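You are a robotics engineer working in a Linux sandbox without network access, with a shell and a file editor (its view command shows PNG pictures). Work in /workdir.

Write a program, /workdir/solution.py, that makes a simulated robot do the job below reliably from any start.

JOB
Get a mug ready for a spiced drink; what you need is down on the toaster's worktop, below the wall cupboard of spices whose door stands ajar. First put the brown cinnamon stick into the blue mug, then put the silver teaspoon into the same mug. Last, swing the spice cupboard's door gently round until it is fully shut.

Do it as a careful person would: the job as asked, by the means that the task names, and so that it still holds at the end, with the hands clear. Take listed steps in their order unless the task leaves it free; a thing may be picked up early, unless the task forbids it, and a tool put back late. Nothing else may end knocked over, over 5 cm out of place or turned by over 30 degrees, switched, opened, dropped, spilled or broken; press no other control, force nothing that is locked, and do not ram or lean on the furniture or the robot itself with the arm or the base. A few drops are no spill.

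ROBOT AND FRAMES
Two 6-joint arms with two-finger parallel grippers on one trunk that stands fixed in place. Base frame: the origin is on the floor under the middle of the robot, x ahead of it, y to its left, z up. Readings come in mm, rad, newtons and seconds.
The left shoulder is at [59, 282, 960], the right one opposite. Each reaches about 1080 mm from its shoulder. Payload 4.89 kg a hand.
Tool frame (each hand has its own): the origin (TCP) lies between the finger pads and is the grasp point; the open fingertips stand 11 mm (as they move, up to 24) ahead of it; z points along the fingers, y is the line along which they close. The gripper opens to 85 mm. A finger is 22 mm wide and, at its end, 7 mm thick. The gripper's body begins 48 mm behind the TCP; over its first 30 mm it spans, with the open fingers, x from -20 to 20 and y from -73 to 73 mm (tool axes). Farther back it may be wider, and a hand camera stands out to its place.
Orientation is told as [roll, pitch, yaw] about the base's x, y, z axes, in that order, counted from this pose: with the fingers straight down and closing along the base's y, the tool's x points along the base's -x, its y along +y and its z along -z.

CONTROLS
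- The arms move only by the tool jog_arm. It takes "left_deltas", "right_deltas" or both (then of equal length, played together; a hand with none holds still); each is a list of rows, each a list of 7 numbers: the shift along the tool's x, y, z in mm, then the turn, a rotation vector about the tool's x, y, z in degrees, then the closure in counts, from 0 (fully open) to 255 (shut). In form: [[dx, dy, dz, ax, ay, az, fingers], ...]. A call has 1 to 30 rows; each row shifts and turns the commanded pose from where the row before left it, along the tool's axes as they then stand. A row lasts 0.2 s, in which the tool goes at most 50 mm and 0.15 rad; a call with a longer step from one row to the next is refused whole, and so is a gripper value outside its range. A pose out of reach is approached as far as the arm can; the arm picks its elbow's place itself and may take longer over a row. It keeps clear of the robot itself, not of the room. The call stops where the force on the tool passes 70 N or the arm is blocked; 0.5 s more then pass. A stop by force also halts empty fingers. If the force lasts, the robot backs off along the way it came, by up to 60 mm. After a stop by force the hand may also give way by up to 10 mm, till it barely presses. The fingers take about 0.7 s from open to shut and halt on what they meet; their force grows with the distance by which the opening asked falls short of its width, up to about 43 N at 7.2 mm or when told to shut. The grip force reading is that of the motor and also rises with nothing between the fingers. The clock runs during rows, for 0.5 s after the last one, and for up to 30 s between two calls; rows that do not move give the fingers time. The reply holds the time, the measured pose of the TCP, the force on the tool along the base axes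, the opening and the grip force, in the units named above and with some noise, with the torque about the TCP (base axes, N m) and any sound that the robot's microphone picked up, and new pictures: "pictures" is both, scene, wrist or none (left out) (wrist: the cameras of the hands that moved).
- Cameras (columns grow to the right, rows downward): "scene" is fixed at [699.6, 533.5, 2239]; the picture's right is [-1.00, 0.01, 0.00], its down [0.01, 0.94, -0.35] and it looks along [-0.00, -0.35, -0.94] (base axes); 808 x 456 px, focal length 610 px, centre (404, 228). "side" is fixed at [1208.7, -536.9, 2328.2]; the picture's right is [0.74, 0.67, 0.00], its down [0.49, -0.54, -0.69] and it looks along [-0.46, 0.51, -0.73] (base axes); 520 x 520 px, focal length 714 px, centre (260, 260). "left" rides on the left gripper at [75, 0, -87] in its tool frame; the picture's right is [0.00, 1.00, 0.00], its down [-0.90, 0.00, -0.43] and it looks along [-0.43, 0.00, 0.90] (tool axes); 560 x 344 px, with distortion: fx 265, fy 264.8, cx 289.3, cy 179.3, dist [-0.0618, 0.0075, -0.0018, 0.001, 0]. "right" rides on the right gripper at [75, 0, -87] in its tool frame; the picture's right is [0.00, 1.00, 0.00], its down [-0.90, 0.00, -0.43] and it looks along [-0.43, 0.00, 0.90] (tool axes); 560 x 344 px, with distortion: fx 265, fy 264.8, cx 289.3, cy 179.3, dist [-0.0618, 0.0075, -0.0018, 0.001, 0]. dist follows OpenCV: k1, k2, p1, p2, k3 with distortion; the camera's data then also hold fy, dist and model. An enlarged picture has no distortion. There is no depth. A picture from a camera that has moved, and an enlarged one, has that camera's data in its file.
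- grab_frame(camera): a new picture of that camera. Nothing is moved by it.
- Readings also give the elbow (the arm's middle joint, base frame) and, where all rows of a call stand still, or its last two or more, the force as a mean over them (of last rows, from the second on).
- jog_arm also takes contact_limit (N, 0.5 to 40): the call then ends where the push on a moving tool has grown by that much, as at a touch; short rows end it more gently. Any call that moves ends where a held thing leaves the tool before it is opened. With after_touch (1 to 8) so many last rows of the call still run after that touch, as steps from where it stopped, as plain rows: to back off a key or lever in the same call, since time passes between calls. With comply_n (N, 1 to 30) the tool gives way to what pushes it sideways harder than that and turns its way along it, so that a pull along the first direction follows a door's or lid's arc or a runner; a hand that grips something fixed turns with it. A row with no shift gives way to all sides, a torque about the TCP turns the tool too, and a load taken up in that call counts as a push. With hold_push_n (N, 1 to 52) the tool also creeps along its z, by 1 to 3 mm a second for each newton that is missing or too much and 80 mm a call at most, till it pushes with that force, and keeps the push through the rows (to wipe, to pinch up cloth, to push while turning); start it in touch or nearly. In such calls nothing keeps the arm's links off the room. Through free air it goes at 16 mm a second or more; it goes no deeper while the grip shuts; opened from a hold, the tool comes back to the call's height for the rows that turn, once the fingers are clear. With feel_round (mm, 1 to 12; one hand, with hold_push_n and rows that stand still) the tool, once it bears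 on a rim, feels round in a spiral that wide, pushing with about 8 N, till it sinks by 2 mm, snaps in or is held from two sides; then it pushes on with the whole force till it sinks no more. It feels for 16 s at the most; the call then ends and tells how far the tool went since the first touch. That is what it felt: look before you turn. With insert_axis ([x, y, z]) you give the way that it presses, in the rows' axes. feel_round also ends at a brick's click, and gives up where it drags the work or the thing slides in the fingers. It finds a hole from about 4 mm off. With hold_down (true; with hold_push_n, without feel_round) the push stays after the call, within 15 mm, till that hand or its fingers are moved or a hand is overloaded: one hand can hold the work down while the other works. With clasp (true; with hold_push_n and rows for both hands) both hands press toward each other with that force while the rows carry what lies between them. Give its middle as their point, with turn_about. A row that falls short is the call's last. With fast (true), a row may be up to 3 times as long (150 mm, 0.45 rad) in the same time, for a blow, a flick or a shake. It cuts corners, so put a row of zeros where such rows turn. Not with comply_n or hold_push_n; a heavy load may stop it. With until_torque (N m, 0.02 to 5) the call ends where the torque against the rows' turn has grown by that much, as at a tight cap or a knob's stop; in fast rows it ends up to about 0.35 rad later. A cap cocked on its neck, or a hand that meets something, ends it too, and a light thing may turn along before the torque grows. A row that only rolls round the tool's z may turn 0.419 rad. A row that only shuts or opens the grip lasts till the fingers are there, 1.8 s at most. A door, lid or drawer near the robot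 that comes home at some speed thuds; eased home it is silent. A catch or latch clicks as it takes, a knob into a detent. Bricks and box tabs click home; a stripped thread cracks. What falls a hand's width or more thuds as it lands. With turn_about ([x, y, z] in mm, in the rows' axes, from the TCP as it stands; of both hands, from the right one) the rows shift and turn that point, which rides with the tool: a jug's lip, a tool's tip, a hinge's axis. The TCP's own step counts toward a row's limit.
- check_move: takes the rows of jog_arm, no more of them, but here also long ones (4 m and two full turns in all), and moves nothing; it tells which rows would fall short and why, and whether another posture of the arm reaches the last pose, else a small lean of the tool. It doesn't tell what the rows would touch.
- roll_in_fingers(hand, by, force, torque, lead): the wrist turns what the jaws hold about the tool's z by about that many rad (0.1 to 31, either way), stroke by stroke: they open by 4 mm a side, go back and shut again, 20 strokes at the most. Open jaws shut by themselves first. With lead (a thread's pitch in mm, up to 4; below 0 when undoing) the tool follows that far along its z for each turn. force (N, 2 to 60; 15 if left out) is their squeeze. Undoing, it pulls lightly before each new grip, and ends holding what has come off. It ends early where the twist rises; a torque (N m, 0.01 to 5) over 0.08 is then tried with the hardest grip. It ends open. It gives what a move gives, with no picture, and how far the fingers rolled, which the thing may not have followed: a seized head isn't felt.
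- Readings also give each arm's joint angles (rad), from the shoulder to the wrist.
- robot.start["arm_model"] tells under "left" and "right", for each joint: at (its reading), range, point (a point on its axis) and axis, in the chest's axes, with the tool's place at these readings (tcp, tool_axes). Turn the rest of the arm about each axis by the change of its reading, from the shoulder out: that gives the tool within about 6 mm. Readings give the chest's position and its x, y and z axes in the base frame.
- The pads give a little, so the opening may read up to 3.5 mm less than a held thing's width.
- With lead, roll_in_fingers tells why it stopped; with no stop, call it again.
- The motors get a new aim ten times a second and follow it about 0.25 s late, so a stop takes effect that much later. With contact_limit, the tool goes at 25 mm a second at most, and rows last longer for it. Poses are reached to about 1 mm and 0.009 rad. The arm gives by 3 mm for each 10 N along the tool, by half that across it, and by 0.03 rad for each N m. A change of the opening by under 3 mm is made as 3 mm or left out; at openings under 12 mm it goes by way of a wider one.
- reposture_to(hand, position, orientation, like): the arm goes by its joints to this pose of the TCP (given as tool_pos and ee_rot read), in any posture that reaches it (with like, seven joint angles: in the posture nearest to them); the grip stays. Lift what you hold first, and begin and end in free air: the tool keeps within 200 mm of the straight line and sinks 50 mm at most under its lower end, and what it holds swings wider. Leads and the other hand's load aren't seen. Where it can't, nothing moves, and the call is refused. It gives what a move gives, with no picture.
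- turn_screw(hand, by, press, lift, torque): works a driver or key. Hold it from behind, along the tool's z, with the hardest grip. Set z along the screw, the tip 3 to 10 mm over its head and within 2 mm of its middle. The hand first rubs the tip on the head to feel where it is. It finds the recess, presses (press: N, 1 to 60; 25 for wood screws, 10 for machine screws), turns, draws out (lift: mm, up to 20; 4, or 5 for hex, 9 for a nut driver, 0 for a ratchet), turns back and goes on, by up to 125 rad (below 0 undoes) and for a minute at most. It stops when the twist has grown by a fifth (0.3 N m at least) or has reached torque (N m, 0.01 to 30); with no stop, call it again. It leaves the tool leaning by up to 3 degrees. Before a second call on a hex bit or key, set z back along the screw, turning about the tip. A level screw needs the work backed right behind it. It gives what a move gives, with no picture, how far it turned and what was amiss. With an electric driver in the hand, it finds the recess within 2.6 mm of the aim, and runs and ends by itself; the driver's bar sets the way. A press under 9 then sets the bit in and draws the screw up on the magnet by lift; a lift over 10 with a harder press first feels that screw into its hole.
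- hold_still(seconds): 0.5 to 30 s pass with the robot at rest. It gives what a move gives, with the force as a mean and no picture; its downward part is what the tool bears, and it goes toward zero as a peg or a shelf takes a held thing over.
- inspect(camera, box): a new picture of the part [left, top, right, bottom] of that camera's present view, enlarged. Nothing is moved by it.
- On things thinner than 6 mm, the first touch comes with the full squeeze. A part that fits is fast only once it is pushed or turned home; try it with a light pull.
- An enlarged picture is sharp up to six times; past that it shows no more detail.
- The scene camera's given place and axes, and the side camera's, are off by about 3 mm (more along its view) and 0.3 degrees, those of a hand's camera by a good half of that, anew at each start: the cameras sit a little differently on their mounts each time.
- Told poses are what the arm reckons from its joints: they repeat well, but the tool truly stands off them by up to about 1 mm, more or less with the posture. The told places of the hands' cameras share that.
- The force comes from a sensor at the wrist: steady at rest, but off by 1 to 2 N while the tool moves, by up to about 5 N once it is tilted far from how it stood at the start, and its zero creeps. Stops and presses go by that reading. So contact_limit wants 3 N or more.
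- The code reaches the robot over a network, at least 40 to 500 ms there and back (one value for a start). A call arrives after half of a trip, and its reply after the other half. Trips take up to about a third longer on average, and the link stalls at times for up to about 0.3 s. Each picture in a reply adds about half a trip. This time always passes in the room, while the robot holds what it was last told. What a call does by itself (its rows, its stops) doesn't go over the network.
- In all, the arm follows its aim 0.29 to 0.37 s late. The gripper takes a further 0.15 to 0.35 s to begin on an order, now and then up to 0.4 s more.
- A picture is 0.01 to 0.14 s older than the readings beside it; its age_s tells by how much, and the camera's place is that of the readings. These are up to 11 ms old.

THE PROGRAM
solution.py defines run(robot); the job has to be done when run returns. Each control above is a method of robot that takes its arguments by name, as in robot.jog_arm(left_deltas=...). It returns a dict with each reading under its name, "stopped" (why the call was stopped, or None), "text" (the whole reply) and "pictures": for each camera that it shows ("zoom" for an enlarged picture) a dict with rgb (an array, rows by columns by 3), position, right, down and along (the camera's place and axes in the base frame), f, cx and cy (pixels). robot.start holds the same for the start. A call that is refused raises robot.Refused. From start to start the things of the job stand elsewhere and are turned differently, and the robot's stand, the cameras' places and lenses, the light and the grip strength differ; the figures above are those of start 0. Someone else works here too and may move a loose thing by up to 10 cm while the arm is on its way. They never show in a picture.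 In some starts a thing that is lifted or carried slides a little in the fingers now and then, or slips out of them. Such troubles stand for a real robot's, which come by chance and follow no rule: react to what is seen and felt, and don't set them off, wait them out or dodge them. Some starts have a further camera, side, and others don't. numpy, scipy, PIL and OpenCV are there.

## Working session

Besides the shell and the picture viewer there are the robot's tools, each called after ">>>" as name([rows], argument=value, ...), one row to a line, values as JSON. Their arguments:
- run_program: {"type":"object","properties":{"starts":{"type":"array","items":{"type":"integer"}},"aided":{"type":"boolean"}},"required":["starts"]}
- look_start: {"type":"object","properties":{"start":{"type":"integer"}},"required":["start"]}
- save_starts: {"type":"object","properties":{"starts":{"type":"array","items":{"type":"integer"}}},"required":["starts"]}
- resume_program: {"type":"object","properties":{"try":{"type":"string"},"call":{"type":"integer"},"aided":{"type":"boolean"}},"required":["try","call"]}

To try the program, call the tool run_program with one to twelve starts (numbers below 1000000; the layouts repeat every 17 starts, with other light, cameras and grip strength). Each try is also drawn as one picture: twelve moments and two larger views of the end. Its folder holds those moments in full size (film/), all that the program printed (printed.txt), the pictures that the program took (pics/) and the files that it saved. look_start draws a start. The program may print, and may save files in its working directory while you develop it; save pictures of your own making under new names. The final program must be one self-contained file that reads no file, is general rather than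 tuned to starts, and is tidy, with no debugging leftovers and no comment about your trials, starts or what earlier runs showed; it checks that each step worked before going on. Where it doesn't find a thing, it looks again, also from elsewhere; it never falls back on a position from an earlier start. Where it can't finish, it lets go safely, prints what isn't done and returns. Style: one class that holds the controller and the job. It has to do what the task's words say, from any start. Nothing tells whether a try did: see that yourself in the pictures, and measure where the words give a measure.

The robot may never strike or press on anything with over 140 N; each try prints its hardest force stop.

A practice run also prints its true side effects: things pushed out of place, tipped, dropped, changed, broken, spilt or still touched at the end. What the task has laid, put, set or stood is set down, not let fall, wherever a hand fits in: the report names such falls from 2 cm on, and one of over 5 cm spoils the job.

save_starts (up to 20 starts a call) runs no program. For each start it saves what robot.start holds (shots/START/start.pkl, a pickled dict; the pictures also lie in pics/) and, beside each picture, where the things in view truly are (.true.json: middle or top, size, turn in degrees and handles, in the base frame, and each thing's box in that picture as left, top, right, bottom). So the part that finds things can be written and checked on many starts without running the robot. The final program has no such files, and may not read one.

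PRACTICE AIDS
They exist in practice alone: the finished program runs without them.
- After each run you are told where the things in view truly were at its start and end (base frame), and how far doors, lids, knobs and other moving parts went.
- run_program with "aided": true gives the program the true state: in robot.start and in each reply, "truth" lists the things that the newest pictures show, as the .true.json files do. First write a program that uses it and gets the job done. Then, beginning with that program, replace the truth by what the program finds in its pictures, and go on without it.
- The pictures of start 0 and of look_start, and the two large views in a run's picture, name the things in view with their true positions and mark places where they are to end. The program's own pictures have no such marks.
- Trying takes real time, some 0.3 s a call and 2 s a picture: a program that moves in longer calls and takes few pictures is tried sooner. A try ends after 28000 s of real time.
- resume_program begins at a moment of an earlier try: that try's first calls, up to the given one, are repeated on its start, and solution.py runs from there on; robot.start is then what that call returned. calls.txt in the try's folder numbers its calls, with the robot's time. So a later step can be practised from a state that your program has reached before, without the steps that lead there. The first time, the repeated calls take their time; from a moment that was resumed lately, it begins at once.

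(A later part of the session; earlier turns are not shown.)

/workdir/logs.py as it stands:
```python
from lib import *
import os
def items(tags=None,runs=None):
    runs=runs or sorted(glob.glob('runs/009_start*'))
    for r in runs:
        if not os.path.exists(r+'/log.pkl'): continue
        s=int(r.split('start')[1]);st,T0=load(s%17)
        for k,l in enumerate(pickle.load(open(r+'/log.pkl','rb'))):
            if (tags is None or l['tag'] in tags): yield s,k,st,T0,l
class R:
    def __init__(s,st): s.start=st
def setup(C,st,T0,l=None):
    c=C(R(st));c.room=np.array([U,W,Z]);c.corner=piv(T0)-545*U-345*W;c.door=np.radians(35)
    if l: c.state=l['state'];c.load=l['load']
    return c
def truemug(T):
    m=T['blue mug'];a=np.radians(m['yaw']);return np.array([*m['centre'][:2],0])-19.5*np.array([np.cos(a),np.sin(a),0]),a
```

```bash
cd /workdir && sed -n 330,680p main.py
```

```text
        mug = self.places[MUG]
        slant = np.arctan2(tip[0] - tail[0], tip[2] - tail[2])
        facing = self.bearing(mug - self.base)

        def paths(*choices):
            turn, steep, swing, short, shift = (choice[..., None] for choice in np.broadcast_arrays(*choices))
            t = np.linspace(1, 0, 7)
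            heading, lean = np.broadcast_arrays(facing + turn, slant + steep + swing * t - np.pi / 2)
            poses = np.concatenate([np.zeros(lean.shape + (3,)), heading[..., None], lean[..., None]], -1)
            height = (MUG_FLOOR + 2 + short) * (1 - t) + (MUG_RIM + 25) * t
            foot = mug - (shift * (1 - t ** 2))[..., None] * self.way(heading) + height[..., None] * UP
            poses[..., :3] = foot - tip @ self.axes(poses)
            return poses

        steep, swing, short = np.array(list(product(np.radians([56, 62, 69, 76, 83, 90]),
                                                    np.radians([0, 20, 40]), [0, 7, 14]))).T[..., None]
        shifts = np.arange(-12, 25, 3.0)
        wall = self.clearance(paths(0.0, steep, swing, short, shifts), LOOSE - 2, load, hollow=True)[1].min(-1)
        shift = shifts[np.argmax(wall - 0.02 * abs(shifts), 1)][:, None]
        turn = np.radians(np.arange(-105, 106, 15))
        poses = paths(turn, steep, swing, short, shift)
        far, wall, _ = self.clearance(poses, LOOSE - 2, load, hollow=True).min(-1)
        cost = (3 * np.maximum(9 - wall, 0) + np.maximum(32 - far, 0) + 4 * abs(turn) + 12 * steep + 6 * swing
                + 1.5 * short + 1e3 * ((far < 14) | (wall < 3)))
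        best = np.unravel_index(np.argmin(cost), cost.shape)
        return poses[best], cost[best]

    def grip(self, name, ends, inset, lean, skew=0.0, backward=False):
        """The pose with the pads' lowest corner on the worktop beside the thing, and the load that it gives."""
        tip, tail = ends
        along = (tail - tip) / LENGTH[name]
        facing = self.bearing(tail - self.base)
        pose = np.array([0, 0, 0, facing + self.wrap(self.bearing(along) + skew + np.pi * backward - facing), lean])
        axes = self.axes(pose)
        corner = np.array([np.clip(100 * lean, -PAD_HALF, PAD_HALF), 0, TIP])
        pose[:3] = tail - inset * along + TOP * UP - corner @ axes
        level = np.array([np.cos(lean), 0, -np.sin(lean)]) * (-1 if backward else 1)
        held = corner + (AXIS_HEIGHT[name] - 1) * axes[:, 2]
        return pose, (name, held + (LENGTH[name] - inset) * level, held - inset * level)

    def rank_grips(self, name, choices):
        """Of choices (cost, inset, lean, skew, backward) those that have room, as (cost, pose, load), best first."""
        ends = self.places[name]
        facing = self.bearing(ends[1] - self.base)
        options = []
        for (cost, *choice), side, lap in product(choices, [ends, ends[::-1]] if name == STICK else [ends], (-1, 0, 1)):
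            pose, load = self.grip(name, side, *choice)
            pose += 2 * np.pi * lap * TURN
            options.append((cost + 5 * abs(pose[3] - facing), pose, load))
        rooms = self.room_to_grip(np.array([pose for _, pose, _ in options]), name) if options else []
        return sorted(((cost + 1.5 * max(27 - room, 0), pose, load) for (cost, pose, load), room in zip(options, rooms)
                       if room > 10), key=lambda option: option[0])

    def tail_grips(self, name):
        """Grips by the tail with which the thing can be stood in the mug."""
        insets, leans = GRIPS[name]
        choices = []
        for inset, lean in product(insets, np.radians(leans)):
            at_mug = self.insertion(self.grip(name, self.places[name], inset, lean)[1])[1]
            cost = at_mug + inset - insets[0] + 25 * abs(lean - np.radians(leans[0]))
            choices += [(cost + 100 * abs(skew), inset, lean, skew, False)
                        for skew in np.radians([0, -7, 7, -14, 14]) if at_mug < 1e3]
        return self.rank_grips(name, choices)

    def any_grips(self, name, insets, skews):
        """Grips at these distances from the tail and angles to the thing (degrees); square on its middle is best."""
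        return self.rank_grips(name, [
            (abs(inset - LENGTH[name] / 2) / 4 + 25 * abs(lean) + 100 * abs(skew), inset, lean, skew, backward)
            for inset, lean, skew, backward in product(insets, np.radians([0, -15, -30, -45, 15, 30, 45]),
                                                       np.radians(skews), (False, True))])

    def way_out(self, name):
        """The shift of a pose that draws the thing best away from the mug, the other thing and the worktop's edges."""
        ends, shifts = self.places[name], DRAG * self.way(CIRCLE)
        moved = np.linspace(*ends, 8) + TOP * UP + np.multiply.outer([0.2, 0.5, 1.0], shifts)[:, :, None]
        inside = (WORKTOP / 2 - abs(self.to_room(moved)[..., :2] - WORKTOP / 2)).min(-1)
        room = np.min([self.mug_distance(moved, False), self.other_distance(moved, name), inside], (0, -1))
        lengthwise = abs(shifts @ (ends[1] - ends[0])) / LENGTH[name]
        return np.r_[shifts[np.argmax(np.minimum(room, 60).sum(0) + 0.3 * lengthwise)], 0, 0]

    def better_place(self, pose, load):
        """Where to lay down what is gripped at this pose, so that it can be taken by its tail; or None."""
        name, tip, tail = load
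        insets, leans = GRIPS[name]
        options = []
        for u, w, turn in product(range(120, 401, 70), range(90, 231, 70), np.radians(range(-180, 181, 30))):
            down = pose + turn * TURN
            down[:2] = (self.from_room(u, w, 0.0) - (tip + tail) / 2 @ self.axes(down))[:2]
            ends = (down[:3] + np.array([tip, tail]) @ self.axes(down)) * [1, 1, 0]
            apart = [self.segment_distance(point, *ends)[0] for other in set(self.places) - {name}
                     for point in np.atleast_2d(self.places[other])]
            if min(apart, default=np.inf) > MUG_HANDLE + 15:
                options.append([down, self.grip(name, ends, insets[0], np.radians(leans[0]))[0]])
        if not options:
            return None
        options = np.array(options)
        room = self.room_to_grip(options.reshape(-1, 5), name).reshape(-1, 2).min(1)
        cost = 20 * np.maximum(30 - room, 0) + np.linalg.norm((options[:, 0] - pose) * [1, 1, 1, 80, 0], axis=1)
        return options[cost.argmin(), 0] if room[cost.argmin()] > 12 else None

    def viewpoint(self, spot, distance, turns, leans):
        """A free pose from which the hand camera sees the spot; the first turn and lean (degrees) are the best."""
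        turn, lean, away = np.array(list(product(np.radians(turns), np.radians(leans), (1, 0.85, 1.15, 1.3)))).T
        poses = np.c_[np.zeros((len(turn), 3)), self.bearing(spot - self.base) + turn, lean]
        poses[:, :3] = spot - np.einsum("ni,nij->nj", CAMERA + distance * np.outer(away, SIGHT), self.axes(poses))
        room = self.clearance(poses, self.gap, self.load).min(0)
        cost = 3 * np.maximum(35 - room, 0) + 20 * (abs(turn - turn[0]) + 2 * abs(lean - lean[0]) + abs(away - 1))
        return poses[np.argmin(cost)]

    def at_door(self, angle, off, reach, turn, share, lean):
        """The pose with the shut fingertips this far off the door's face, when the door is open by that angle."""
        along, out, _ = self.door_axes(angle)
        pose = np.array([0, 0, 0, self.bearing(self.room[1]) + turn + share * max(angle, 0), lean])
        x, y, z = self.axes(pose)
        off += PAD_HALF * abs(x @ out) + PAD_THICK * abs(y @ out)
        pose[:3] = self.from_room(*HINGE, DOOR_FOOT + 60) + reach * along + off * out - TIP * z
        return pose

    def door_hold(self):
        """The way to hold the hand (reach, turn, share of the door's swing, lean) that leaves it the most room."""
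        holds = list(product((400, 350), np.radians([0, 15, -15]), (0.2, 0.5, 0.8), np.radians([70, 85, 55])))
        room = np.min([self.clearance(np.array([self.at_door(angle, 40, *hold) for hold in holds]), SHUT, door=angle)
                       for angle in np.linspace(0, self.door, 6)], (0, 1))
        return holds[np.argmax(np.minimum(room, 35) - 0.05 * np.arange(len(holds)))]

    # ---------------------------------------------------------------- pictures

    @staticmethod
    def project(picture, points):
        """Columns and rows of points in a picture, and whether it holds them."""
        local = (points - picture["position"]) @ np.array([picture[key] for key in ("right", "down", "along")]).T
        x, y = (np.clip(local[..., i] / np.maximum(local[..., 2], 1e-6), -2, 2) for i in (0, 1))
        k1, k2, p1, p2, k3 = picture.get("dist", np.zeros(5))
        r2 = x * x + y * y
        gain = 1 + r2 * (k1 + r2 * (k2 + r2 * k3))
        column = picture["cx"] + picture["f"] * (x * gain + 2 * p1 * x * y + p2 * (r2 + 2 * x * x))
        row = picture["cy"] + picture.get("fy", picture["f"]) * (y * gain + p1 * (r2 + 2 * y * y) + 2 * p2 * x * y)
        height, width = picture["rgb"].shape[:2]
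        inside = (column > 1) & (column < width - 2) & (row > 1) & (row < height - 2)
        return column.astype(np.float32) - 0.5, row.astype(np.float32) - 0.5, inside

    def colours(self, picture, points):
        """Log colours of a hand picture at a grid of points, and which of these the hand leaves in sight."""
        column, row, clear = self.project(picture, points)
        rgb = cv2.remap(picture["rgb"].astype(np.float32), column, row, cv2.INTER_LINEAR)
        balls = self.hand_balls(float(self.reading("gripper_width")), self.load)
        balls = balls[balls[:, 2] > CAMERA[2]]
        centres = self.reading("tool_pos") + balls[:, :3] @ self.tool_axes() - picture["position"]
        rays = (points - picture["position"]).astype(np.float32)
        rays /= np.linalg.norm(rays, axis=-1, keepdims=True)
        for centre, radius in zip(centres.astype(np.float32), balls[:, 3]):
            clear &= rays @ centre < np.sqrt(centre @ centre - (radius + 2) ** 2)
        return np.log(rgb + 12), clear

    @staticmethod
    def tint(picture, channel, share):
        """A percentile of log(red / channel) over the picture's lighter half; the wood sets the high ones."""
        logs = np.log(picture["rgb"][::2, ::2] + 12.0)
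        lit = logs[logs[..., 1] >= np.median(logs[..., 1])]
        return np.percentile(lit[:, 0] - lit[:, channel], share)

    def woodiness(self, picture, points):
        """How much like pale wood the picture is at these points (0 to 1), and which of them are in sight."""
        logs, clear = self.colours(picture, points)
        grey, wood = self.tint(picture, 2, [15, 90])
        warm = (logs[..., 0] - logs[..., 2] - grey) / max(wood - grey, 0.1) * 1.3 - 0.15
        light = (logs[..., 1] - np.log(np.percentile(picture["rgb"][..., 1], 90) + 12) + 1.3) / 0.5
        return np.clip(warm, 0, 1) * np.clip(light, 0, 1), clear

    def blueness(self, picture, points):
        """How much like the mug's glaze the picture is at these points (0 to 1), and which of them are in sight."""
        logs, clear = self.colours(picture, points)
        blue = (self.tint(picture, 2, 80) - logs[..., 0] + logs[..., 2] - 0.24) / 0.32
        return np.where(clear, np.clip(blue, 0, 1), 0.3), clear

    def on_mug(self, picture, points, margin, mug):
        """Which points fall on the body of a mug that stands there, in this picture."""
        camera = np.array(picture["position"])
        slopes = (points - camera)[..., :2] / np.minimum((points - camera)[..., 2:], -1)
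        foot, head = (camera[:2] + slopes * (z - camera[2]) for z in (TOP, MUG_RIM + margin))
        return self.segment_distance(mug[:2], foot, head)[0] < MUG_RADIUS + margin

    @staticmethod
    def disc(size):
        return cv2.getStructuringElement(cv2.MORPH_ELLIPSE, (size, size))

    @staticmethod
    def grid(low, high, cell):
        return np.stack(np.meshgrid(np.arange(low[0], high[0], cell), np.arange(low[1], high[1], cell)), -1)

    @staticmethod
    def match(field, grid, points, weights, turns):
        """Fit a template of weighted points to a map: its score, place and angle."""
        origin, cell = grid[0, 0], grid[0, 1, 0] - grid[0, 0, 0]
        field = field.astype(np.float32)
        coarse, step = cv2.blur(field, (2, 2))[::2, ::2], 2 * cell
        size = np.linalg.norm(points, axis=1).max()
        reach = int(size / step) + 1

        def turned(angle):
            return points @ np.array([[np.cos(angle), np.sin(angle)], [-np.sin(angle), np.cos(angle)]])

        def misfit(guess):
            at = (turned(guess[2] / size) + guess[:2] - origin) / cell
            return -map_coordinates(field, at.T[::-1], order=1) @ weights

        peaks = []
        for angle in turns:
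            kernel = np.zeros((2 * reach + 1,) * 2, np.float32)
            np.add.at(kernel, tuple(np.rint(turned(angle) / step).astype(int).T[::-1] + reach), weights)
            _, peak, _, at = cv2.minMaxLoc(cv2.filter2D(coarse, -1, kernel, borderType=cv2.BORDER_CONSTANT))
            peaks.append((-peak, *(origin + step * np.array(at)), angle * size))
        fits = [minimize(misfit, peak[1:], method="Nelder-Mead",
                         options=dict(initial_simplex=peak[1:] + step * np.eye(4, 3), xatol=0.1, fatol=1e-4))
                for peak in sorted(peaks)[:3]]
        best = min(fits, key=lambda fit: fit.fun)
        return -best.fun, best.x[:2], best.x[2] / size

    def find_worktop(self, picture):
        """Set the room's frame by the worktop's outline; tells whether that was in the picture."""
        grid = self.grid((100, -600), (1300, 900), 5.0)
        wood, clear = self.woodiness(picture, np.dstack([grid, np.full(grid.shape[:2], TOP)]))
        depths = np.array([-30, -20, -10, 10, 20, 30])
        bands = [np.linspace(first, last, 50) + depth * inward for depth in depths for first, last, inward in EDGES[:3]]
        score, middle, angle = self.match(np.where(clear, wood, 0.5), grid, np.vstack(bands) - WORKTOP / 2,
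                                          np.repeat(np.sign(depths), 150) / 450, np.radians(np.arange(-120, 61, 3)))
        self.set_room(*middle, angle)
        marks = []
        for first, last, inward in EDGES:
            strip = np.linspace(first, last, 50)[:, None] + np.arange(-26, 27.0)[:, None] * inward
            points = self.from_room(strip[..., 0], strip[..., 1], TOP)
            wood, clear = self.woodiness(picture, points)
            rise = np.gradient(cv2.blur(wood, (5, 3)), axis=1)
            good = clear.all(1) & (wood[:, -8:].mean(1) > wood.min(1) + 0.35)
            marks += [(*point[:2], *inward, first @ inward) for point in points[np.arange(50), rise.argmax(1)][good]]
        if score < 0.3 or len(marks) < 40:
            return False
        marks = np.array(marks)

        def gaps(guess):
            self.set_room(*guess[:2], guess[2] / 300)
            return ((marks[:, :2] - self.corner[:2]) @ self.room[:2, :2].T * marks[:, 2:4]).sum(1) - marks[:, 4]

        gaps(least_squares(gaps, [*middle, 300 * angle], loss="soft_l1", f_scale=3.0).x)
        return True

    def find_door(self, picture):
        """The opening at which the door's outline lies best on the scene picture's edges, or None if it isn't open."""
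        angles = np.arange(np.radians(10), np.radians(100), 0.008)
        logs = cv2.GaussianBlur(np.log(picture["rgb"] + np.float32(20)), (0, 0), 1.2)
        slopes = np.stack([cv2.Sobel(logs, -1, 1, 0), cv2.Sobel(logs, -1, 0, 1)], -1) / 8
        lines = [np.linspace((DOOR_WIDTH, side, DOOR_FOOT), end, 60) for side in (0, -DOOR_THICK)
                 for end in ((DOOR_WIDTH, side, DOOR_HEAD), (100, side, DOOR_FOOT))]
        points = np.array([lines @ self.door_axes(angle) for angle in angles]) + self.from_room(*HINGE, 0.0)
        column, row, inside = self.project(picture, points)
        along = np.stack([column[..., -1:] - column[..., :1], row[..., -1:] - row[..., :1]], -1)
        along /= np.linalg.norm(along, axis=-1, keepdims=True) + 1e-6
        across = along[..., ::-1] * [1, -1]
        fit = 0
        for shift in range(-6, 7):
            at = np.rint(np.stack([column, row], -1) + shift * across).astype(int)
            slope = slopes[at[..., 1].clip(0, logs.shape[0] - 1), at[..., 0].clip(0, logs.shape[1] - 1)]
            step, drift = (((slope * way[..., None, :]).sum(-1) ** 2).sum(-1) for way in (across, along))
            edge = inside * step / (step + 30 * drift + 0.03 ** 2)
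            fit = np.maximum(fit, edge.mean(-1) * (1 - (shift / 9) ** 2))
        fit = fit.mean(-1)
        return angles[fit.argmax()] if fit.max() > 0.33 and angles[fit.argmax()] > np.radians(14) else None

    def find_mug(self, picture, grid):
        """The score and place of the best blue ring at rim height with blue below it, and what is in sight there."""
        points = self.from_room(grid[..., 0], grid[..., 1], MUG_RIM)
        blue, clear = self.blueness(picture, points)
        radii, weights = (15, 27, 31, 36.5, 38, 43.5), np.array([-0.1, -0.2, -0.3, 0.5, 0.5, -0.3])
        rings = np.vstack([radius * self.way(CIRCLE)[:, :2] for radius in radii])
        score, middle, _ = self.match(blue, grid, rings, np.repeat(weights, len(CIRCLE)) / len(CIRCLE), [0.0])
        place = self.from_room(*middle, 0.0)
        outside = clear & (np.linalg.norm(grid - middle, axis=-1) > MUG_RADIUS + 3)
        body, around = self.on_mug(picture, points, -3, place), self.on_mug(picture, points, 16, place)
        around &= ~self.on_mug(picture, points, 6, place)
        body, around = (blue[outside & part].sum() / ((outside & part).sum() + 100) for part in (body, around))
        return score + 0.3 * (body - around), place, clear

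    def contrasts(self, picture, grid):
        """For the stick and the spoon, how much each spot of the worktop is like it, and which spots can tell."""
        points = self.from_room(grid[..., 0], grid[..., 1], TOP + 4)
        logs, clear = self.colours(picture, points)
        for part in (0.0, 0.15, 0.3, 0.45, 0.6):
            clear &= self.box_distance(self.to_room(points + part * (picture["position"] - points)), FURNITURE[:2]) > 10
        blue = np.uint8(self.tint(picture, 2, 80) - logs[..., 0] + logs[..., 2] > 0.6)
        blue = cv2.morphologyEx(cv2.morphologyEx(blue, cv2.MORPH_OPEN, self.disc(5)), cv2.MORPH_CLOSE, self.disc(25))
        clear &= cv2.dilate(blue, self.disc(11)) == 0
        if MUG in self.places:
            clear &= ~self.on_mug(picture, points, 4, self.places[MUG])
        on_top = clear & (grid > 4).all(-1) & (grid[..., 0] < WORKTOP[0] - 14)
        shades = np.dstack([logs[..., 1], logs[..., 0] - logs[..., 2], logs[..., 0] - logs[..., 1]])
        plain = on_top.astype(np.float32)
        for size in (61, 41, 41):
            sums = cv2.blur(cv2.blur(np.dstack([shades * plain[..., None], plain]), (size, size)), (size, size))
            light, warmth, red = np.moveaxis(shades - sums[..., :3] / (sums[..., 3:] + 1e-6), -1, 0)
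            plain = on_top / (1 + (light / 0.12) ** 4 + (warmth / 0.06) ** 4)
        brown = np.clip(red / 0.2 - 0.4, 0, 1)
        steel = np.linalg.norm([np.maximum(light, 0) / 0.2, np.minimum(light + 0.12, 0) / 0.45,
                                np.minimum(warmth, 0) / 0.12], axis=0)
        steel = np.float32(np.clip(steel - 0.15, 0, 1) * (1 - brown))
        broad = cv2.morphologyEx(np.uint8(clear & (steel > 0.5) & (sums[..., 3] > 1e-4)), cv2.MORPH_OPEN, self.disc(47))
        on_top &= cv2.dilate(broad, self.disc(9)) == 0
        steel = cv2.morphologyEx(steel * on_top, cv2.MORPH_CLOSE, self.disc(11))
        return {STICK: (brown, clear & (sums[..., 3] > 2e-3)), SPOON: (steel, on_top)}

    def find_lying(self, name, grid, field, clear):
        """The score and the (tip, tail) of the best match for the stick or the spoon on the worktop."""
        half, halo = LENGTH[name] / 2, 2.0 if name == SPOON else 0.5
        shape = self.grid((-half - 12, -24), (half + 12.1, 24.1), 1.5).reshape(-1, 2)
        beyond = np.hypot(np.maximum(abs(shape[:, 0]) - half, 0),
                          np.maximum(abs(shape[:, 1]) - np.interp(shape[:, 0] + half, *OUTLINE[name]), 0))
        inner, outer = beyond <= halo, (beyond > halo + 1) & (beyond < halo + 8)
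        weights = inner / inner.sum() - 0.8 * outer / outer.sum()
        known = name in self.places
        believed = self.bearing(np.diff(self.to_room(self.places[name]), axis=0)[0]) if known else 0.0
        fits = [self.match(np.where(clear, field, 0.3), grid, shape[inner | outer], weights[inner | outer],
                           believed + flip + np.radians(np.arange(-90, 90, 5)))
                for flip in ([0, np.pi] if name == SPOON else [0])]
        score, middle, angle = fits[-1] if fits[-1][0] > fits[0][0] + 0.06 * known else fits[0]
        return score, self.from_room(*middle, 0.0) + np.outer([-half, half], self.way(angle) @ self.room)

    def update(self, name, picture, score, place, sight):
        """Weigh a new match against what is known; sight tells how much of the thing at a place the picture shows."""
        known, points = self.places.get(name), np.atleast_2d(place)
        same = known is not None and min(abs(points - known).max(), abs(points[::-1] - known).max()) < 35
        gone = known is None or not same and sight(known) > 0.7
        if score > FOUND[name] and sight(place) > 0.5 and (same or gone or score > 0.6):
            distance = np.linalg.norm(points.mean(0) + MUG_RIM * UP - picture["position"])
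            doubt = max(distance, 220) / sight(place) / min(score / 0.7, 1) ** 2
            if not same or doubt < max(1.2 * self.doubt[name], SURE):
                self.places[name], self.doubt[name] = place, doubt
            if not same and name == MUG:
                self.handle_votes[:] = 0
            return True
        if gone:
            self.places.pop(name, None)
        return False

    def observe(self, picture=None):
        """Update the places of the mug and the lying things by a hand picture; gives it, and the names seen in it."""
        picture = picture or self.robot.grab_frame(camera="left")["pictures"]["left"]
        grid, seen = self.grid((-50, -50), WORKTOP + (50, 90), 1.0), []

        def share(clear, points):
            cells = (self.to_room(points)[:, :2] - grid[0, 0]).T[::-1]
            return map_coordinates(np.float32(clear), cells, order=0).mean()
```

```bash
cd /workdir && sed -n 680,992p main.py
```

```text
        score, place, clear = self.find_mug(picture, grid)
        if self.update(MUG, picture, score, place, lambda at: share(clear, at + MUG_RADIUS * self.way(CIRCLE))):
            seen.append(MUG)
            handles = place + self.way(CIRCLE)[:, None] * HANDLE_LINE[:, :1] + HANDLE_LINE[:, 1:] * UP
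            beside = ~self.on_mug(picture, handles, 3, place)
            self.handle_votes += ((self.blueness(picture, handles)[0] - 0.3) * beside).mean(1)
        lying = [name for name in self.waiting if self.load is None or name != self.load[0]]
        maps = self.contrasts(picture, grid) if lying else None
        for name in lying:
            score, ends = self.find_lying(name, grid, *maps[name])
            if self.update(name, picture, score, ends, lambda at: share(maps[name][1], np.linspace(*at, 20))):
                seen.append(name)
        return picture, seen

    def shows_in_mug(self, name, picture):
        """Whether a picture from over the mug shows the stick's brown in it, or a strip across its rim and beyond."""
        def rings(radii):
            return self.places[MUG] + MUG_RIM * UP + np.multiply.outer(radii, self.way(np.arange(180) * np.pi / 90))

        def spread(values, cells):
            return np.max([np.roll(values, shift) for shift in range(-cells, cells + 1)], 0)

        if name == STICK:
            logs, clear = self.colours(picture, rings(np.sqrt(np.linspace(1, 33 ** 2, 30))))
            return (clear & (logs[..., 0] - logs[..., 1] > self.tint(picture, 1, 80) + 0.12)).mean() > 0.01
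        blue, clear = self.blueness(picture, rings(np.arange(33.0, 42.0)))
        covered = spread(np.where(clear, blue, 1).max(0), 2) < 0.5
        logs, clear = self.colours(picture, rings(np.arange(45.0, 56.0)))
        strip = np.minimum(*(np.linalg.norm(logs - np.roll(logs, shift, 1), axis=-1) for shift in (-10, 10)))
        return (covered & (spread(np.median(strip * clear, 0), 3) > 0.3)).any()

    # ---------------------------------------------------------------- moving

    def jog(self, rows, **options):
        """Play rows with the present opening and note what has changed; tells why the arm stopped."""
        fingers = round(255 - 3 * self.gap)
        self.state = self.robot.jog_arm(left_deltas=[[*map(float, row), fingers] for row in rows], **options)
        self.heading = self.pose()[3]
        self.clicked |= "click" in str(self.state.get("heard"))
        if not self.holding():
            self.load = None
        return self.state["stopped"]

    def set_gap(self, gap):
        self.gap = gap
        self.jog(np.zeros((4, 6)))

    def holding(self):
        return self.gap + 1 < self.reading("gripper_width") < 16

    def follow(self, path, step=26.0, **options):
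        """Go along a path, at most a step a row and easing in and out of long ones; tells whether it fell short."""
        path = np.vstack([self.pose(), path])
        moves = np.diff(path, axis=0)
        lengths = np.maximum(np.linalg.norm(moves[:, :3], axis=1), 260 * np.linalg.norm(moves[:, 3:], axis=1))
        done = np.r_[0, np.cumsum(lengths + 1e-6)]
        calls = int(np.ceil(done[-1] / (26 * step)))
        count = int(np.ceil(done[-1] / calls / step)) + (4 if step > 8 else 0)
        pace = np.minimum(np.minimum(np.arange(count), np.arange(count)[::-1]) + 1, 3 if step > 8 else 1)
        for call in range(calls):
            marks = done[-1] * (call + np.cumsum(pace) / pace.sum()) / calls
            place, axes, rows = self.reading("tool_pos"), self.tool_axes(), []
            for pose in np.stack([np.interp(marks, done, column) for column in path.T], 1):
                turn = Rotation.from_matrix(axes @ self.axes(pose).T).as_rotvec(degrees=True)
                rows.append([*axes @ (pose[:3] - place), *turn])
                place, axes = pose[:3], self.axes(pose)
            if self.jog(rows, **options) or np.linalg.norm((self.pose() - pose) * SPAN) > 12:
                return True
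        return False

    def go(self, goal):
        """Go to a pose by a free way; tells whether the hand got there."""
        for _ in range(3):
            path = self.plan(self.pose(), goal)
            if path is None:
                return False
            if not self.follow(path) and np.linalg.norm((self.pose() - goal) * SPAN) < 6:
                return True
        return False

    def touch_down(self, pose):
        """Sink from the hover until the fingertips feel the worktop; tells whether nothing else was in the way."""
        self.follow([pose + 5 * RISE], step=5, contact_limit=6)
        if self.pose()[2] > pose[2] + 7:
            return False
        if not self.follow([pose - 4 * RISE], step=0.7, contact_limit=4):
            self.follow([pose], step=2)
        return self.pose()[2] < pose[2] + 3

    def rise(self):
        self.follow([self.pose() + HOVER * RISE], step=10)

    # ---------------------------------------------------------------- the job

    def find_room(self):
        """Find the worktop and the door, if need be with the hand drawn back and turned."""
        pictures, home = self.state["pictures"], self.pose()
        for turn in (0.0, 0.5, -0.5, None):
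            if self.find_worktop(pictures["left"]):
                self.door = self.find_door(pictures["scene"])
                if self.door is not None:
                    self.observe(pictures["left"])
                    return
            if turn is not None:
                self.follow([home + [-90, 0, 0, turn, 0.2]])
                pictures = {name: self.robot.grab_frame(camera=name)["pictures"][name] for name in ("left", "scene")}
        raise RuntimeError("the worktop or the cupboard's door is not in sight")

    def go_close(self, name, turns=TURNS):
        """Bring the camera close over a thing; tells whether it got there."""
        spot = np.atleast_2d(self.places[name]).mean(0) + (MUG_RIM if name == MUG else TOP) * UP
        return self.go(self.viewpoint(spot, 180 if name == MUG else 220, turns, LEANS))

    def search(self, name):
        """Look over the worktop until the thing's place is known, and look closer if that is in doubt."""
        if MUG not in self.places:
            over_rim = self.clearance(self.pose(), self.gap, self.load)[1]
            self.go(self.pose() + max(20 - over_rim, 0) * RISE)
        for spot, *view in [(None,)] + VIEWS:
            if spot and self.go(self.viewpoint(self.from_room(*spot, TOP), *view)):
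                self.observe()
            if name in self.places and self.doubt[name] > SURE and self.go_close(name):
                self.observe()
            if name in self.places:
                return True
        return False

    def look_into_mug(self, turns=TURNS):
        """A picture from right over the mug, which is followed if it has moved."""
        for offset in (0, 0, 30, -30, 60, -60):
            if MUG not in self.places and not self.search(MUG):
                break
            aim = self.places[MUG]
            if self.go_close(MUG, turns + offset):
                picture, seen = self.observe()
                if MUG not in seen:
                    self.places.pop(MUG, None)
                elif np.linalg.norm(self.places[MUG] - aim) < 25:
                    return picture
        raise RuntimeError(f"the {MUG} can't be looked into")

    def is_in_mug(self, name):
        return any(self.shows_in_mug(name, self.look_into_mug(TURNS + turn)) for turn in (0, 60, -60))

    def approach(self, name, grips):
        """Hover over the first grip that the arm can get to and aim anew; gives its pose and load, or None."""
        ends = self.places[name]
        for _, pose, load in grips[:4]:
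            if self.go(pose + HOVER * RISE):
                break
        else:
            self.places.pop(name)
            return None
        self.observe()
        found = self.places.get(name)
        if found is None or np.abs(found - ends).max() > 15:
            return None
        turn = self.wrap(self.bearing(found[1] - found[0]) - self.bearing(ends[1] - ends[0]))
        spin = Rotation.from_rotvec(turn * UP)
        pose = np.array([*found.mean(0) + spin.apply(pose[:3] - ends.mean(0)), pose[3] + turn, pose[4]])
        if MUG not in self.places or self.room_to_grip(pose[None], name)[0] < 6:
            return None
        del self.places[name]
        self.follow([pose + HOVER * RISE], step=8)
        return pose, load

    def pick(self, name, grips):
        """Take the thing with one of these grips; tells whether it is held."""
        aim = self.approach(name, grips)
        if aim is None:
            return False
        if self.touch_down(aim[0]):
            self.picked_at, self.load = aim
            self.set_gap(SQUEEZE[name])
            if self.load is None:
                self.set_gap(OPEN)
            else:
                self.stood.discard(name)
        self.rise()
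        return self.load is not None

    def drag_out(self, name):
        """Draw a thing that the open hand can't get at into the open, under the shut fingertips."""
        shift = self.way_out(name)
        holds = self.any_grips(name, np.linspace(8, LENGTH[name] - 12, 5), range(-75, 91, 15))
        holds = [hold for hold in holds[:200] if self.room_to_grip(hold[1][None] + shift, name)[0] > 10]
        if not holds:
            raise RuntimeError(f"the hand has no room to take the {name}")
        aim = self.approach(name, holds)
        if aim is not None:
            self.set_gap(SHUT)
            if not self.follow([aim[0] + 16 * RISE], step=5, contact_limit=6):
                self.follow([aim[0]], step=0.7, contact_limit=4)
                pressed = self.pose() - 2 * RISE
                self.follow([pressed, pressed + shift], step=3, contact_limit=20)
            self.rise()

    def lay_down(self, pose):
        """Lay the load on the worktop at this pose, or else right below, and take the hand off it."""
        arrived = any(self.go(pose + height * RISE) for height in (HOVER, 4 * HOVER))
        if self.load is not None:
            self.touch_down(pose if arrived else self.pose() - (self.pose()[2] - TOP - TIP) * RISE)
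            self.load = None
            self.set_gap(OPEN)
            self.rise()

    def move_aside(self, name):
        """Lay a thing that can't be taken by its tail where it can."""
        grips = self.any_grips(name, (12, 25, 37) if name == STICK else (16, 35, 55, 75), [0, -14, 14, -26, 26])
        if not grips:
            self.drag_out(name)
        elif self.pick(name, grips):
            place = self.better_place(self.picked_at, self.load)
            self.lay_down(self.picked_at if place is None else place)

    def come_over_mug(self):
        """Look at the mug once more and bring the load over it; gives the path down, or None."""
        heading = self.insertion(self.load)[0][0, 3]
        self.look_into_mug(TURNS + np.degrees(heading - self.bearing(self.places[MUG] - self.base)))
        if self.load is None:
            return None
        path, cost = self.insertion(self.load)
        return path if cost < 1e3 and self.go(path[0]) and self.load is not None else None

    def stand_in_mug(self):
        """Lower the load into the mug until its tip bears, let go and draw back."""
        name, tip, _ = self.load
        for sideways in (0, 9, -9, 0):
            path = self.come_over_mug()
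            if path is None:
                break
            path[:, :3] += np.outer(np.linspace(0, sideways, len(path)), self.axes(path[0])[1])
            if not self.follow(path[1:-1], step=4, contact_limit=4):
                self.follow([path[-1], path[-1] - 5 * RISE], step=1.2, contact_limit=3)
            pose = self.pose()
            if self.load is None or pose[2] + (tip @ self.axes(pose))[2] < MUG_FLOOR + 25:
                self.load = None
                self.stood.add(name)
                self.set_gap(LOOSE)
            self.follow(np.vstack([path[path[:, 2] > pose[2] + 3][::-1], path[:1]]), step=8)
            if self.load is None:
                break
        if self.load is not None:
            self.lay_down(self.picked_at)

    def put_in_mug(self, name):
        """Get one thing into the mug, starting afresh whenever it has been moved or has slipped."""
        for _ in range(15):
            self.gap = OPEN
            if MUG not in self.places or self.doubt[MUG] > SURE:
                self.look_into_mug()
            for thing in reversed(self.waiting):
                self.search(thing)
            if name not in self.places:
                if name in self.stood or self.is_in_mug(name):
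                    return
                raise RuntimeError(f"the {name} is not to be found")
            if MUG not in self.places:
                continue
            grips = self.tail_grips(name)
            if not grips:
                self.move_aside(name)
            elif self.pick(name, grips):
                self.stand_in_mug()
                self.gap = OPEN
                if name in self.stood and self.is_in_mug(name):
                    return
        raise RuntimeError(f"the {name} could not be held")

    def see_door(self):
        """The door's opening in a new scene picture, or None if no open door shows in it."""
        return self.find_door(self.robot.grab_frame(camera="scene")["pictures"]["scene"])

    def shut_door(self):
        """Push the door round with the fingertips until it is felt and seen to be home, and draw back."""
        self.gap = SHUT
        self.door = self.see_door() or self.door
        for force in (8, 16, 28, 40):
            hold = self.door_hold()
            if not self.go(self.at_door(self.door, 45, *hold)):
                raise RuntimeError("the arm has no free way to the door")
            self.clicked = False
            arc = [self.at_door(angle, 0, *hold) for angle in np.linspace(self.door, np.radians(4), 12)]
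            if not self.follow(arc, step=4, contact_limit=force):
                self.follow([self.at_door(0.0, -28, *hold)], step=1.5, contact_limit=force)
            short = (self.pose() - self.at_door(0.0, 0, *hold))[:3] @ self.door_axes(0.0)[1]
            felt = np.arcsin(np.clip(short / hold[0], 0, 1))
            self.follow([self.at_door(felt, 120, *hold)], step=15)
            seen = self.see_door()
            if abs(short) < 22 and (self.clicked or force > 8 and seen is None):
                return
            self.door = seen or max(felt, np.radians(4))
        raise RuntimeError("the door does not go home")

    def run(self):
        steps = [f"put the {name} into the {MUG}" for name in self.waiting] + ["shut the spice cupboard's door"]
        try:
            self.find_room()
            while self.waiting:
                self.put_in_mug(self.waiting[0])
                self.stood.add(self.waiting[0])
                self.places.pop(self.waiting.pop(0), None)
                steps.pop(0)
            self.shut_door()
        except (RuntimeError, self.robot.Refused) as trouble:
            print(f"Not done: {'; '.join(steps)}. Reason: {trouble}.")
            if self.load is not None:
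                self.lay_down(self.picked_at)


def run(robot):
    SpicedMug(robot).run()
```

```bash
cd /workdir && cat t19.py t20.py lib.py && cat dev.py | head -80
```

```text
from logs import *
from main import *
import main,sys,inspect,re,textwrap
from multiprocessing import Pool
src=textwrap.dedent(inspect.getsource(SpicedMug.find_door)).replace("    return angles[fit","    self.dbg=(fit.max(),np.degrees(angles[fit.argmax()]),fit[abs(np.degrees(angles)-35)<3].max(),fit[abs(np.degrees(angles)-35)>6].max())\n    return angles[fit")
exec(src,main.__dict__);SpicedMug.find_door=main.find_door
src=textwrap.dedent(inspect.getsource(SpicedMug.find_worktop)).replace("    if score < 0.3","    self.dbg0=(score,len(marks))\n    if score < 0.3")
exec(src,main.__dict__);SpicedMug.find_worktop=main.find_worktop
def one(s):
    cv2.setNumThreads(1);st,T=load(s);c=SpicedMug(R(st));ok=c.find_worktop(st['pictures']['left'])
    e=c.to_room(piv(T))[:2]-HINGE;ang=np.degrees(c.bearing(c.room[0]))+45
    d=c.find_door(st['pictures']['scene'])
    return (s,ok,*c.dbg0,*e,ang,*c.dbg)
if __name__=='__main__':
    S=sorted(int(x) for x in os.listdir('shots'))
    with Pool(2) as P: O=np.array(P.map(one,S))
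    np.save('t19.npy',O);np.set_printoptions(suppress=True,linewidth=200,precision=2)
    print(len(O),'s ok score marks du dw ang fit angle fit35 fitother')
    for k,sg in ((2,1),(3,1),(9,1)): print(O[np.argsort(sg*O[:,k])[:4]]);print()
    print(O[np.argsort(-np.abs(O[:,4:6]).max(1))[:3]]);print(O[np.argsort(O[:,9]-O[:,10])[:3]]);print(np.percentile(O,[0,5,50,95,100],axis=0))
from logs import *
from main import *
import sys
out=[]
for s in map(int,sys.argv[1:]):
    st,T=load(s);c=setup(SpicedMug,st,T);p=st['pictures']['scene'];im=p['rgb'][...,::-1].copy()
    print(s,np.round(p['position']),np.round(p['along'],2),p['f'],'dist' in p,'side' in st['pictures'])
    for side in (0,-18):
        for end in ((517,side,2036),(100,side,1310)):
            q=np.linspace((517,side,1310),end,12)@c.door_axes(c.door)+c.from_room(*HINGE,0.)
            for x,y in proj(p,q): cv2.circle(im,(int(x),int(y)),1,(0,0,255),-1)
    out.append(cv2.resize(im[:400,150:650],None,fx=1.1,fy=1.1))
cv2.imwrite('v3.png',np.hstack(out))
import pickle,json,glob,numpy as np,cv2
from mont import mont
def load(s):
    st=pickle.load(open(f'shots/{s}/start.pkl','rb'))
    T={}
    for f in glob.glob(f'shots/{s}/pics/*.true.json'):
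        for t in json.load(open(f))['things']: T[t['name']]=t
    return st,T
def proj(p,P):
    d=np.asarray(P,float)-p['position']
    z=d@np.array(p['along']);x=d@np.array(p['right'])/z;y=d@np.array(p['down'])/z
    ok=z>1
    if 'dist' in p:
        k1,k2,p1,p2,k3=p['dist'];r2=x*x+y*y;g=1+k1*r2+k2*r2*r2+k3*r2**3
        x,y=x*g+2*p1*x*y+p2*(r2+2*x*x),y*g+p1*(r2+2*y*y)+2*p2*x*y
    return np.stack([np.where(ok,p['f']*x+p['cx'],-1e4),np.where(ok,p.get('fy',p['f'])*y+p['cy'],-1e4)],-1)
def ray(p,uv):
    uv=np.asarray(uv,float)
    xd=(uv[...,0]-p['cx'])/p['f'];yd=(uv[...,1]-p['cy'])/p.get('fy',p['f']);x,y=xd,yd
    if 'dist' in p:
        k1,k2,p1,p2,k3=p['dist']
        for _ in range(10):
            r2=x*x+y*y;g=1+k1*r2+k2*r2*r2+k3*r2**3
            x,y=(xd-2*p1*x*y-p2*(r2+2*x*x))/g,(yd-p1*(r2+2*y*y)-2*p2*x*y)/g
    return x[...,None]*np.array(p['right'])+y[...,None]*np.array(p['down'])+np.array(p['along'])
def hit(p,uv,z):
    r=ray(p,uv);return p['position']+r*((z-p['position'][2])/r[...,2])[...,None]
U=np.array([1,-1,0])/2**.5;W=np.array([1,1,0])/2**.5;Z=np.array([0,0,1.])
def piv(T): return np.array(T['spice cupboard door']['pivot'])
def rect(p,o,z,a=(-700,200),b=(-550,400),res=1):
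    A,B=np.meshgrid(np.arange(a[0],a[1],res),np.arange(b[1],b[0],-res))
    P=o+A[...,None]*U+B[...,None]*W+z*Z
    uv=proj(p,P).astype(np.float32)
    im=cv2.remap(p['rgb'][...,::-1],uv[...,0],uv[...,1],cv2.INTER_CUBIC)
    for x in range(int(np.ceil(a[0]/100))*100,a[1],100):
        X=int((x-a[0])/res);cv2.line(im,(X,0),(X,im.shape[0]),(0,255,0),1);cv2.putText(im,str(x),(X+2,12),0,.4,(0,255,255))
    for y in range(int(np.ceil(b[0]/100))*100,b[1],100):
        Y=int((b[1]-y)/res);cv2.line(im,(0,Y),(im.shape[1],Y),(0,255,0),1);cv2.putText(im,str(y),(2,Y-2),0,.4,(0,255,255))
    return im
def loadpic(f):
    p=json.load(open(f.replace('.png','.json')))
    p={k:(np.array(v) if isinstance(v,list) else v) for k,v in p.items()}
    p['rgb']=cv2.imread(f)[...,::-1].copy();return p


import pickle, time
class Dev(SpicedMug):
    def __init__(self,robot):
        self.log=[];self.T={};self.out=open('dev.txt','w');super().__init__(robot);self.truth(robot.start);self.t0=time.time()
    def p(self,*a): print(*a,file=self.out,flush=True)
    def truth(self,r):
        T={t['name']:t for t in r.get('truth',[])}
        for n in (STICK,SPOON,MUG):
            if n in T and n in self.T and (self.load is None or self.load[0]!=n) and np.abs(np.array(T[n]['centre'])-self.T[n]['centre']).max()>2.5: self.p('   CHANGED',n,self.T[n]['centre'],self.T[n]['yaw'],'->',T[n]['centre'],T[n]['yaw'],T[n]['tilt'])
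        if 'spice cupboard door' in T and 'spice cupboard door' in self.T and abs(T['spice cupboard door']['now']-self.T['spice cupboard door']['now'])>.15: self.p('   DOORMOVED',T['spice cupboard door']['now'])
        self.T.update(T);self.fresh=T;return T
    def err(self,n,place):
        if n not in self.T: return ''
        t=self.T[n];a=np.radians(t['yaw']);c=np.array([*t['centre'][:2],0]);d=self.way(a)
        if n==MUG: return 'e%.1f'%np.linalg.norm(place-c+19.5*d)
        e=place.mean(0)-c;b=self.bearing(place[1]-place[0])-a;b=self.wrap(b) if n==SPOON else self.wrap(2*b)/2
        return 'e%.1f,%.1f,%.0f'%(e@d,np.cross(d,e)[2],np.degrees(b))
    def update(self,n,picture,score,place,sight):
        had=n in self.places;r=super().update(n,picture,score,place,sight)
        self.line+=' | %s %.2f v%.1f %s %s'%(n[:4],score,sight(place),'SEEN' if r else 'LOST' if had and n not in self.places else '',self.err(n,place) if score>.3 else '')
        return r
    def observe(self,picture=None):
        if picture is None:
            r=self.robot.grab_frame(camera='left');self.truth(r);picture=r['pictures']['left']
        import sys
        tag=sys._getframe(1).f_code.co_name
        self.log.append(dict(tag=tag,pic=picture,T=dict(self.T),pose=self.pose(),gap=float(self.reading('gripper_width')),load=self.load,waiting=list(self.waiting),state={k:v for k,v in self.state.items() if k not in('pictures','arm_model')}))
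        self.line='';r=super().observe(picture);self.p('  OBS%d'%(len(self.log)-1),tag,self.line);return r
    def inhand(self):
        n,tip,tail=self.load
        if n not in self.fresh: return ''
        ax=self.tool_axes();t=self.T[n];d=(tail-tip)@ax
        return 'HELD d %s tilt %.0f'%((ax@(t['centre']-self.reading('tool_pos'))-(tip+tail)/2).round(0),t['tilt']-abs(np.degrees(np.arcsin(d[2]/LENGTH[n]))))
    def jog(self,rows,**o):
        s=super().jog(rows,**o);self.truth(self.state)
        import sys
        f=sys._getframe(1)
        while f.f_code.co_name in('follow','go','set_gap','rise','<genexpr>'): f=f.f_back
        self.p('t%.0f'%self.state['time'],f.f_code.co_name,len(rows),self.pose()[:3].round(0),np.degrees(self.pose()[3:]).round(0),'w',self.reading('gripper_width'),self.reading('gripper_force'),(s or '')[11:75],self.state.get('heard') or '',self.inhand() if self.load else '')
        return s
    def plan(self,a,b):
        r=super().plan(a,b)
        if r is None: self.p('  NO PLAN',b.round(2),self.clearance(np.array([a,b]),self.gap,self.load).round().tolist())
        return r
    def pick(self,name,grips):
        self.p('PICK',name,'cost %.0f'%grips[0][0],np.degrees(grips[0][1][3:]).round(),'room %.0f'%self.room_to_grip(grips[0][1][None],name)[0]);r=super().pick(name,grips);self.p('PICKED',r);return r
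    def shows_in_mug(self,n,p):
        r=super().shows_in_mug(n,p);self.p('INMUG',n,r,self.T.get(n,{}).get('centre'));return r
    def see_door(self):
        r=super().see_door();self.p('DOOR',None if r is None else np.degrees(r).round(1));return r
def run(robot):
    d=Dev(robot)
    try: d.run()
    finally:
        pickle.dump(d.log,open('log.pkl','wb'));d.out.close()
        print('obs',len(d.log),'t',d.state['time'],'picks',open('dev.txt').read().count('PICKED'))
```

>>> save_starts(starts=[2018,2019,2020,2021,2022,2023,2024,2025,2026,2027,2028,2029,2030,2031,2032,2033,2034,2035,2036,2037])

```text
shots/2018: start.pkl, pics/000_scene.true.json, pics/000_right.true.json, pics/000_left.true.json, pics/000_side.true.json
shots/2019: start.pkl, pics/000_scene.true.json, pics/000_right.true.json, pics/000_left.true.json, pics/000_side.true.json
shots/2020: start.pkl, pics/000_scene.true.json, pics/000_right.true.json, pics/000_left.true.json, pics/000_side.true.json
shots/2021: start.pkl, pics/000_scene.true.json, pics/000_right.true.json, pics/000_left.true.json, pics/000_side.true.json
shots/2022: start.pkl, pics/000_scene.true.json, pics/000_right.true.json, pics/000_left.true.json, pics/000_side.true.json
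shots/2023: start.pkl, pics/000_scene.true.json, pics/000_right.true.json, pics/000_left.true.json, pics/000_side.true.json
shots/2024: start.pkl, pics/000_scene.true.json, pics/000_right.true.json, pics/000_left.true.json, pics/000_side.true.json
shots/2025: start.pkl, pics/000_scene.true.json, pics/000_right.true.json, pics/000_left.true.json, pics/000_side.true.json
shots/2026: start.pkl, pics/000_scene.true.json, pics/000_right.true.json, pics/000_left.true.json, pics/000_side.true.json
shots/2027: start.pkl, pics/000_scene.true.json, pics/000_right.true.json, pics/000_left.true.json, pics/000_side.true.json
shots/2028: start.pkl, pics/000_scene.true.json, pics/000_right.true.json, pics/000_left.true.json, pics/000_side.true.json
shots/2029: start.pkl, pics/000_scene.true.json, pics/000_right.true.json, pics/000_left.true.json, pics/000_side.true.json
shots/2030: start.pkl, pics/000_scene.true.json, pics/000_right.true.json, pics/000_left.true.json, pics/000_side.true.json
shots/2031: start.pkl, pics/000_scene.true.json, pics/000_right.true.json, pics/000_left.true.json, pics/000_side.true.json
shots/2032: start.pkl, pics/000_scene.true.json, pics/000_right.true.json, pics/000_left.true.json, pics/000_side.true.json
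shots/2033: start.pkl, pics/000_scene.true.json, pics/000_right.true.json, pics/000_left.true.json, pics/000_side.true.json
shots/2034: start.pkl, pics/000_scene.true.json, pics/000_right.true.json, pics/000_left.true.json, pics/000_side.true.json
shots/2035: start.pkl, pics/000_scene.true.json, pics/000_right.true.json, pics/000_left.true.json, pics/000_side.true.json
shots/2036: start.pkl, pics/000_scene.true.json, pics/000_right.true.json, pics/000_left.true.json, pics/000_side.true.json
shots/2037: start.pkl, pics/000_scene.true.json, pics/000_right.true.json, pics/000_left.true.json, pics/000_side.true.json
```

>>> save_starts(starts=[2038,2039,2040,2041,2042,2043,2044,2045,2046,2047,2048,2049,2050,2051,2052,2053,2054,2055,2056,2057])

```text
shots/2038: start.pkl, pics/000_scene.true.json, pics/000_right.true.json, pics/000_left.true.json, pics/000_side.true.json
shots/2039: start.pkl, pics/000_scene.true.json, pics/000_right.true.json, pics/000_left.true.json, pics/000_side.true.json
shots/2040: start.pkl, pics/000_scene.true.json, pics/000_right.true.json, pics/000_left.true.json, pics/000_side.true.json
shots/2041: start.pkl, pics/000_scene.true.json, pics/000_right.true.json, pics/000_left.true.json, pics/000_side.true.json
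shots/2042: start.pkl, pics/000_scene.true.json, pics/000_right.true.json, pics/000_left.true.json, pics/000_side.true.json
shots/2043: start.pkl, pics/000_scene.true.json, pics/000_right.true.json, pics/000_left.true.json, pics/000_side.true.json
shots/2044: start.pkl, pics/000_scene.true.json, pics/000_right.true.json, pics/000_left.true.json, pics/000_side.true.json
shots/2045: start.pkl, pics/000_scene.true.json, pics/000_right.true.json, pics/000_left.true.json, pics/000_side.true.json
shots/2046: start.pkl, pics/000_scene.true.json, pics/000_right.true.json, pics/000_left.true.json, pics/000_side.true.json
shots/2047: start.pkl, pics/000_scene.true.json, pics/000_right.true.json, pics/000_left.true.json, pics/000_side.true.json
shots/2048: start.pkl, pics/000_scene.true.json, pics/000_right.true.json, pics/000_left.true.json, pics/000_side.true.json
shots/2049: start.pkl, pics/000_scene.true.json, pics/000_right.true.json, pics/000_left.true.json, pics/000_side.true.json
shots/2050: start.pkl, pics/000_scene.true.json, pics/000_right.true.json, pics/000_left.true.json, pics/000_side.true.json
shots/2051: start.pkl, pics/000_scene.true.json, pics/000_right.true.json, pics/000_left.true.json, pics/000_side.true.json
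shots/2052: start.pkl, pics/000_scene.true.json, pics/000_right.true.json, pics/000_left.true.json, pics/000_side.true.json
shots/2053: start.pkl, pics/000_scene.true.json, pics/000_right.true.json, pics/000_left.true.json, pics/000_side.true.json
shots/2054: start.pkl, pics/000_scene.true.json, pics/000_right.true.json, pics/000_left.true.json, pics/000_side.true.json
shots/2055: start.pkl, pics/000_scene.true.json, pics/000_right.true.json, pics/000_left.true.json, pics/000_side.true.json
shots/2056: start.pkl, pics/000_scene.true.json, pics/000_right.true.json, pics/000_left.true.json, pics/000_side.true.json
shots/2057: start.pkl, pics/000_scene.true.json, pics/000_right.true.json, pics/000_left.true.json, pics/000_side.true.json
```

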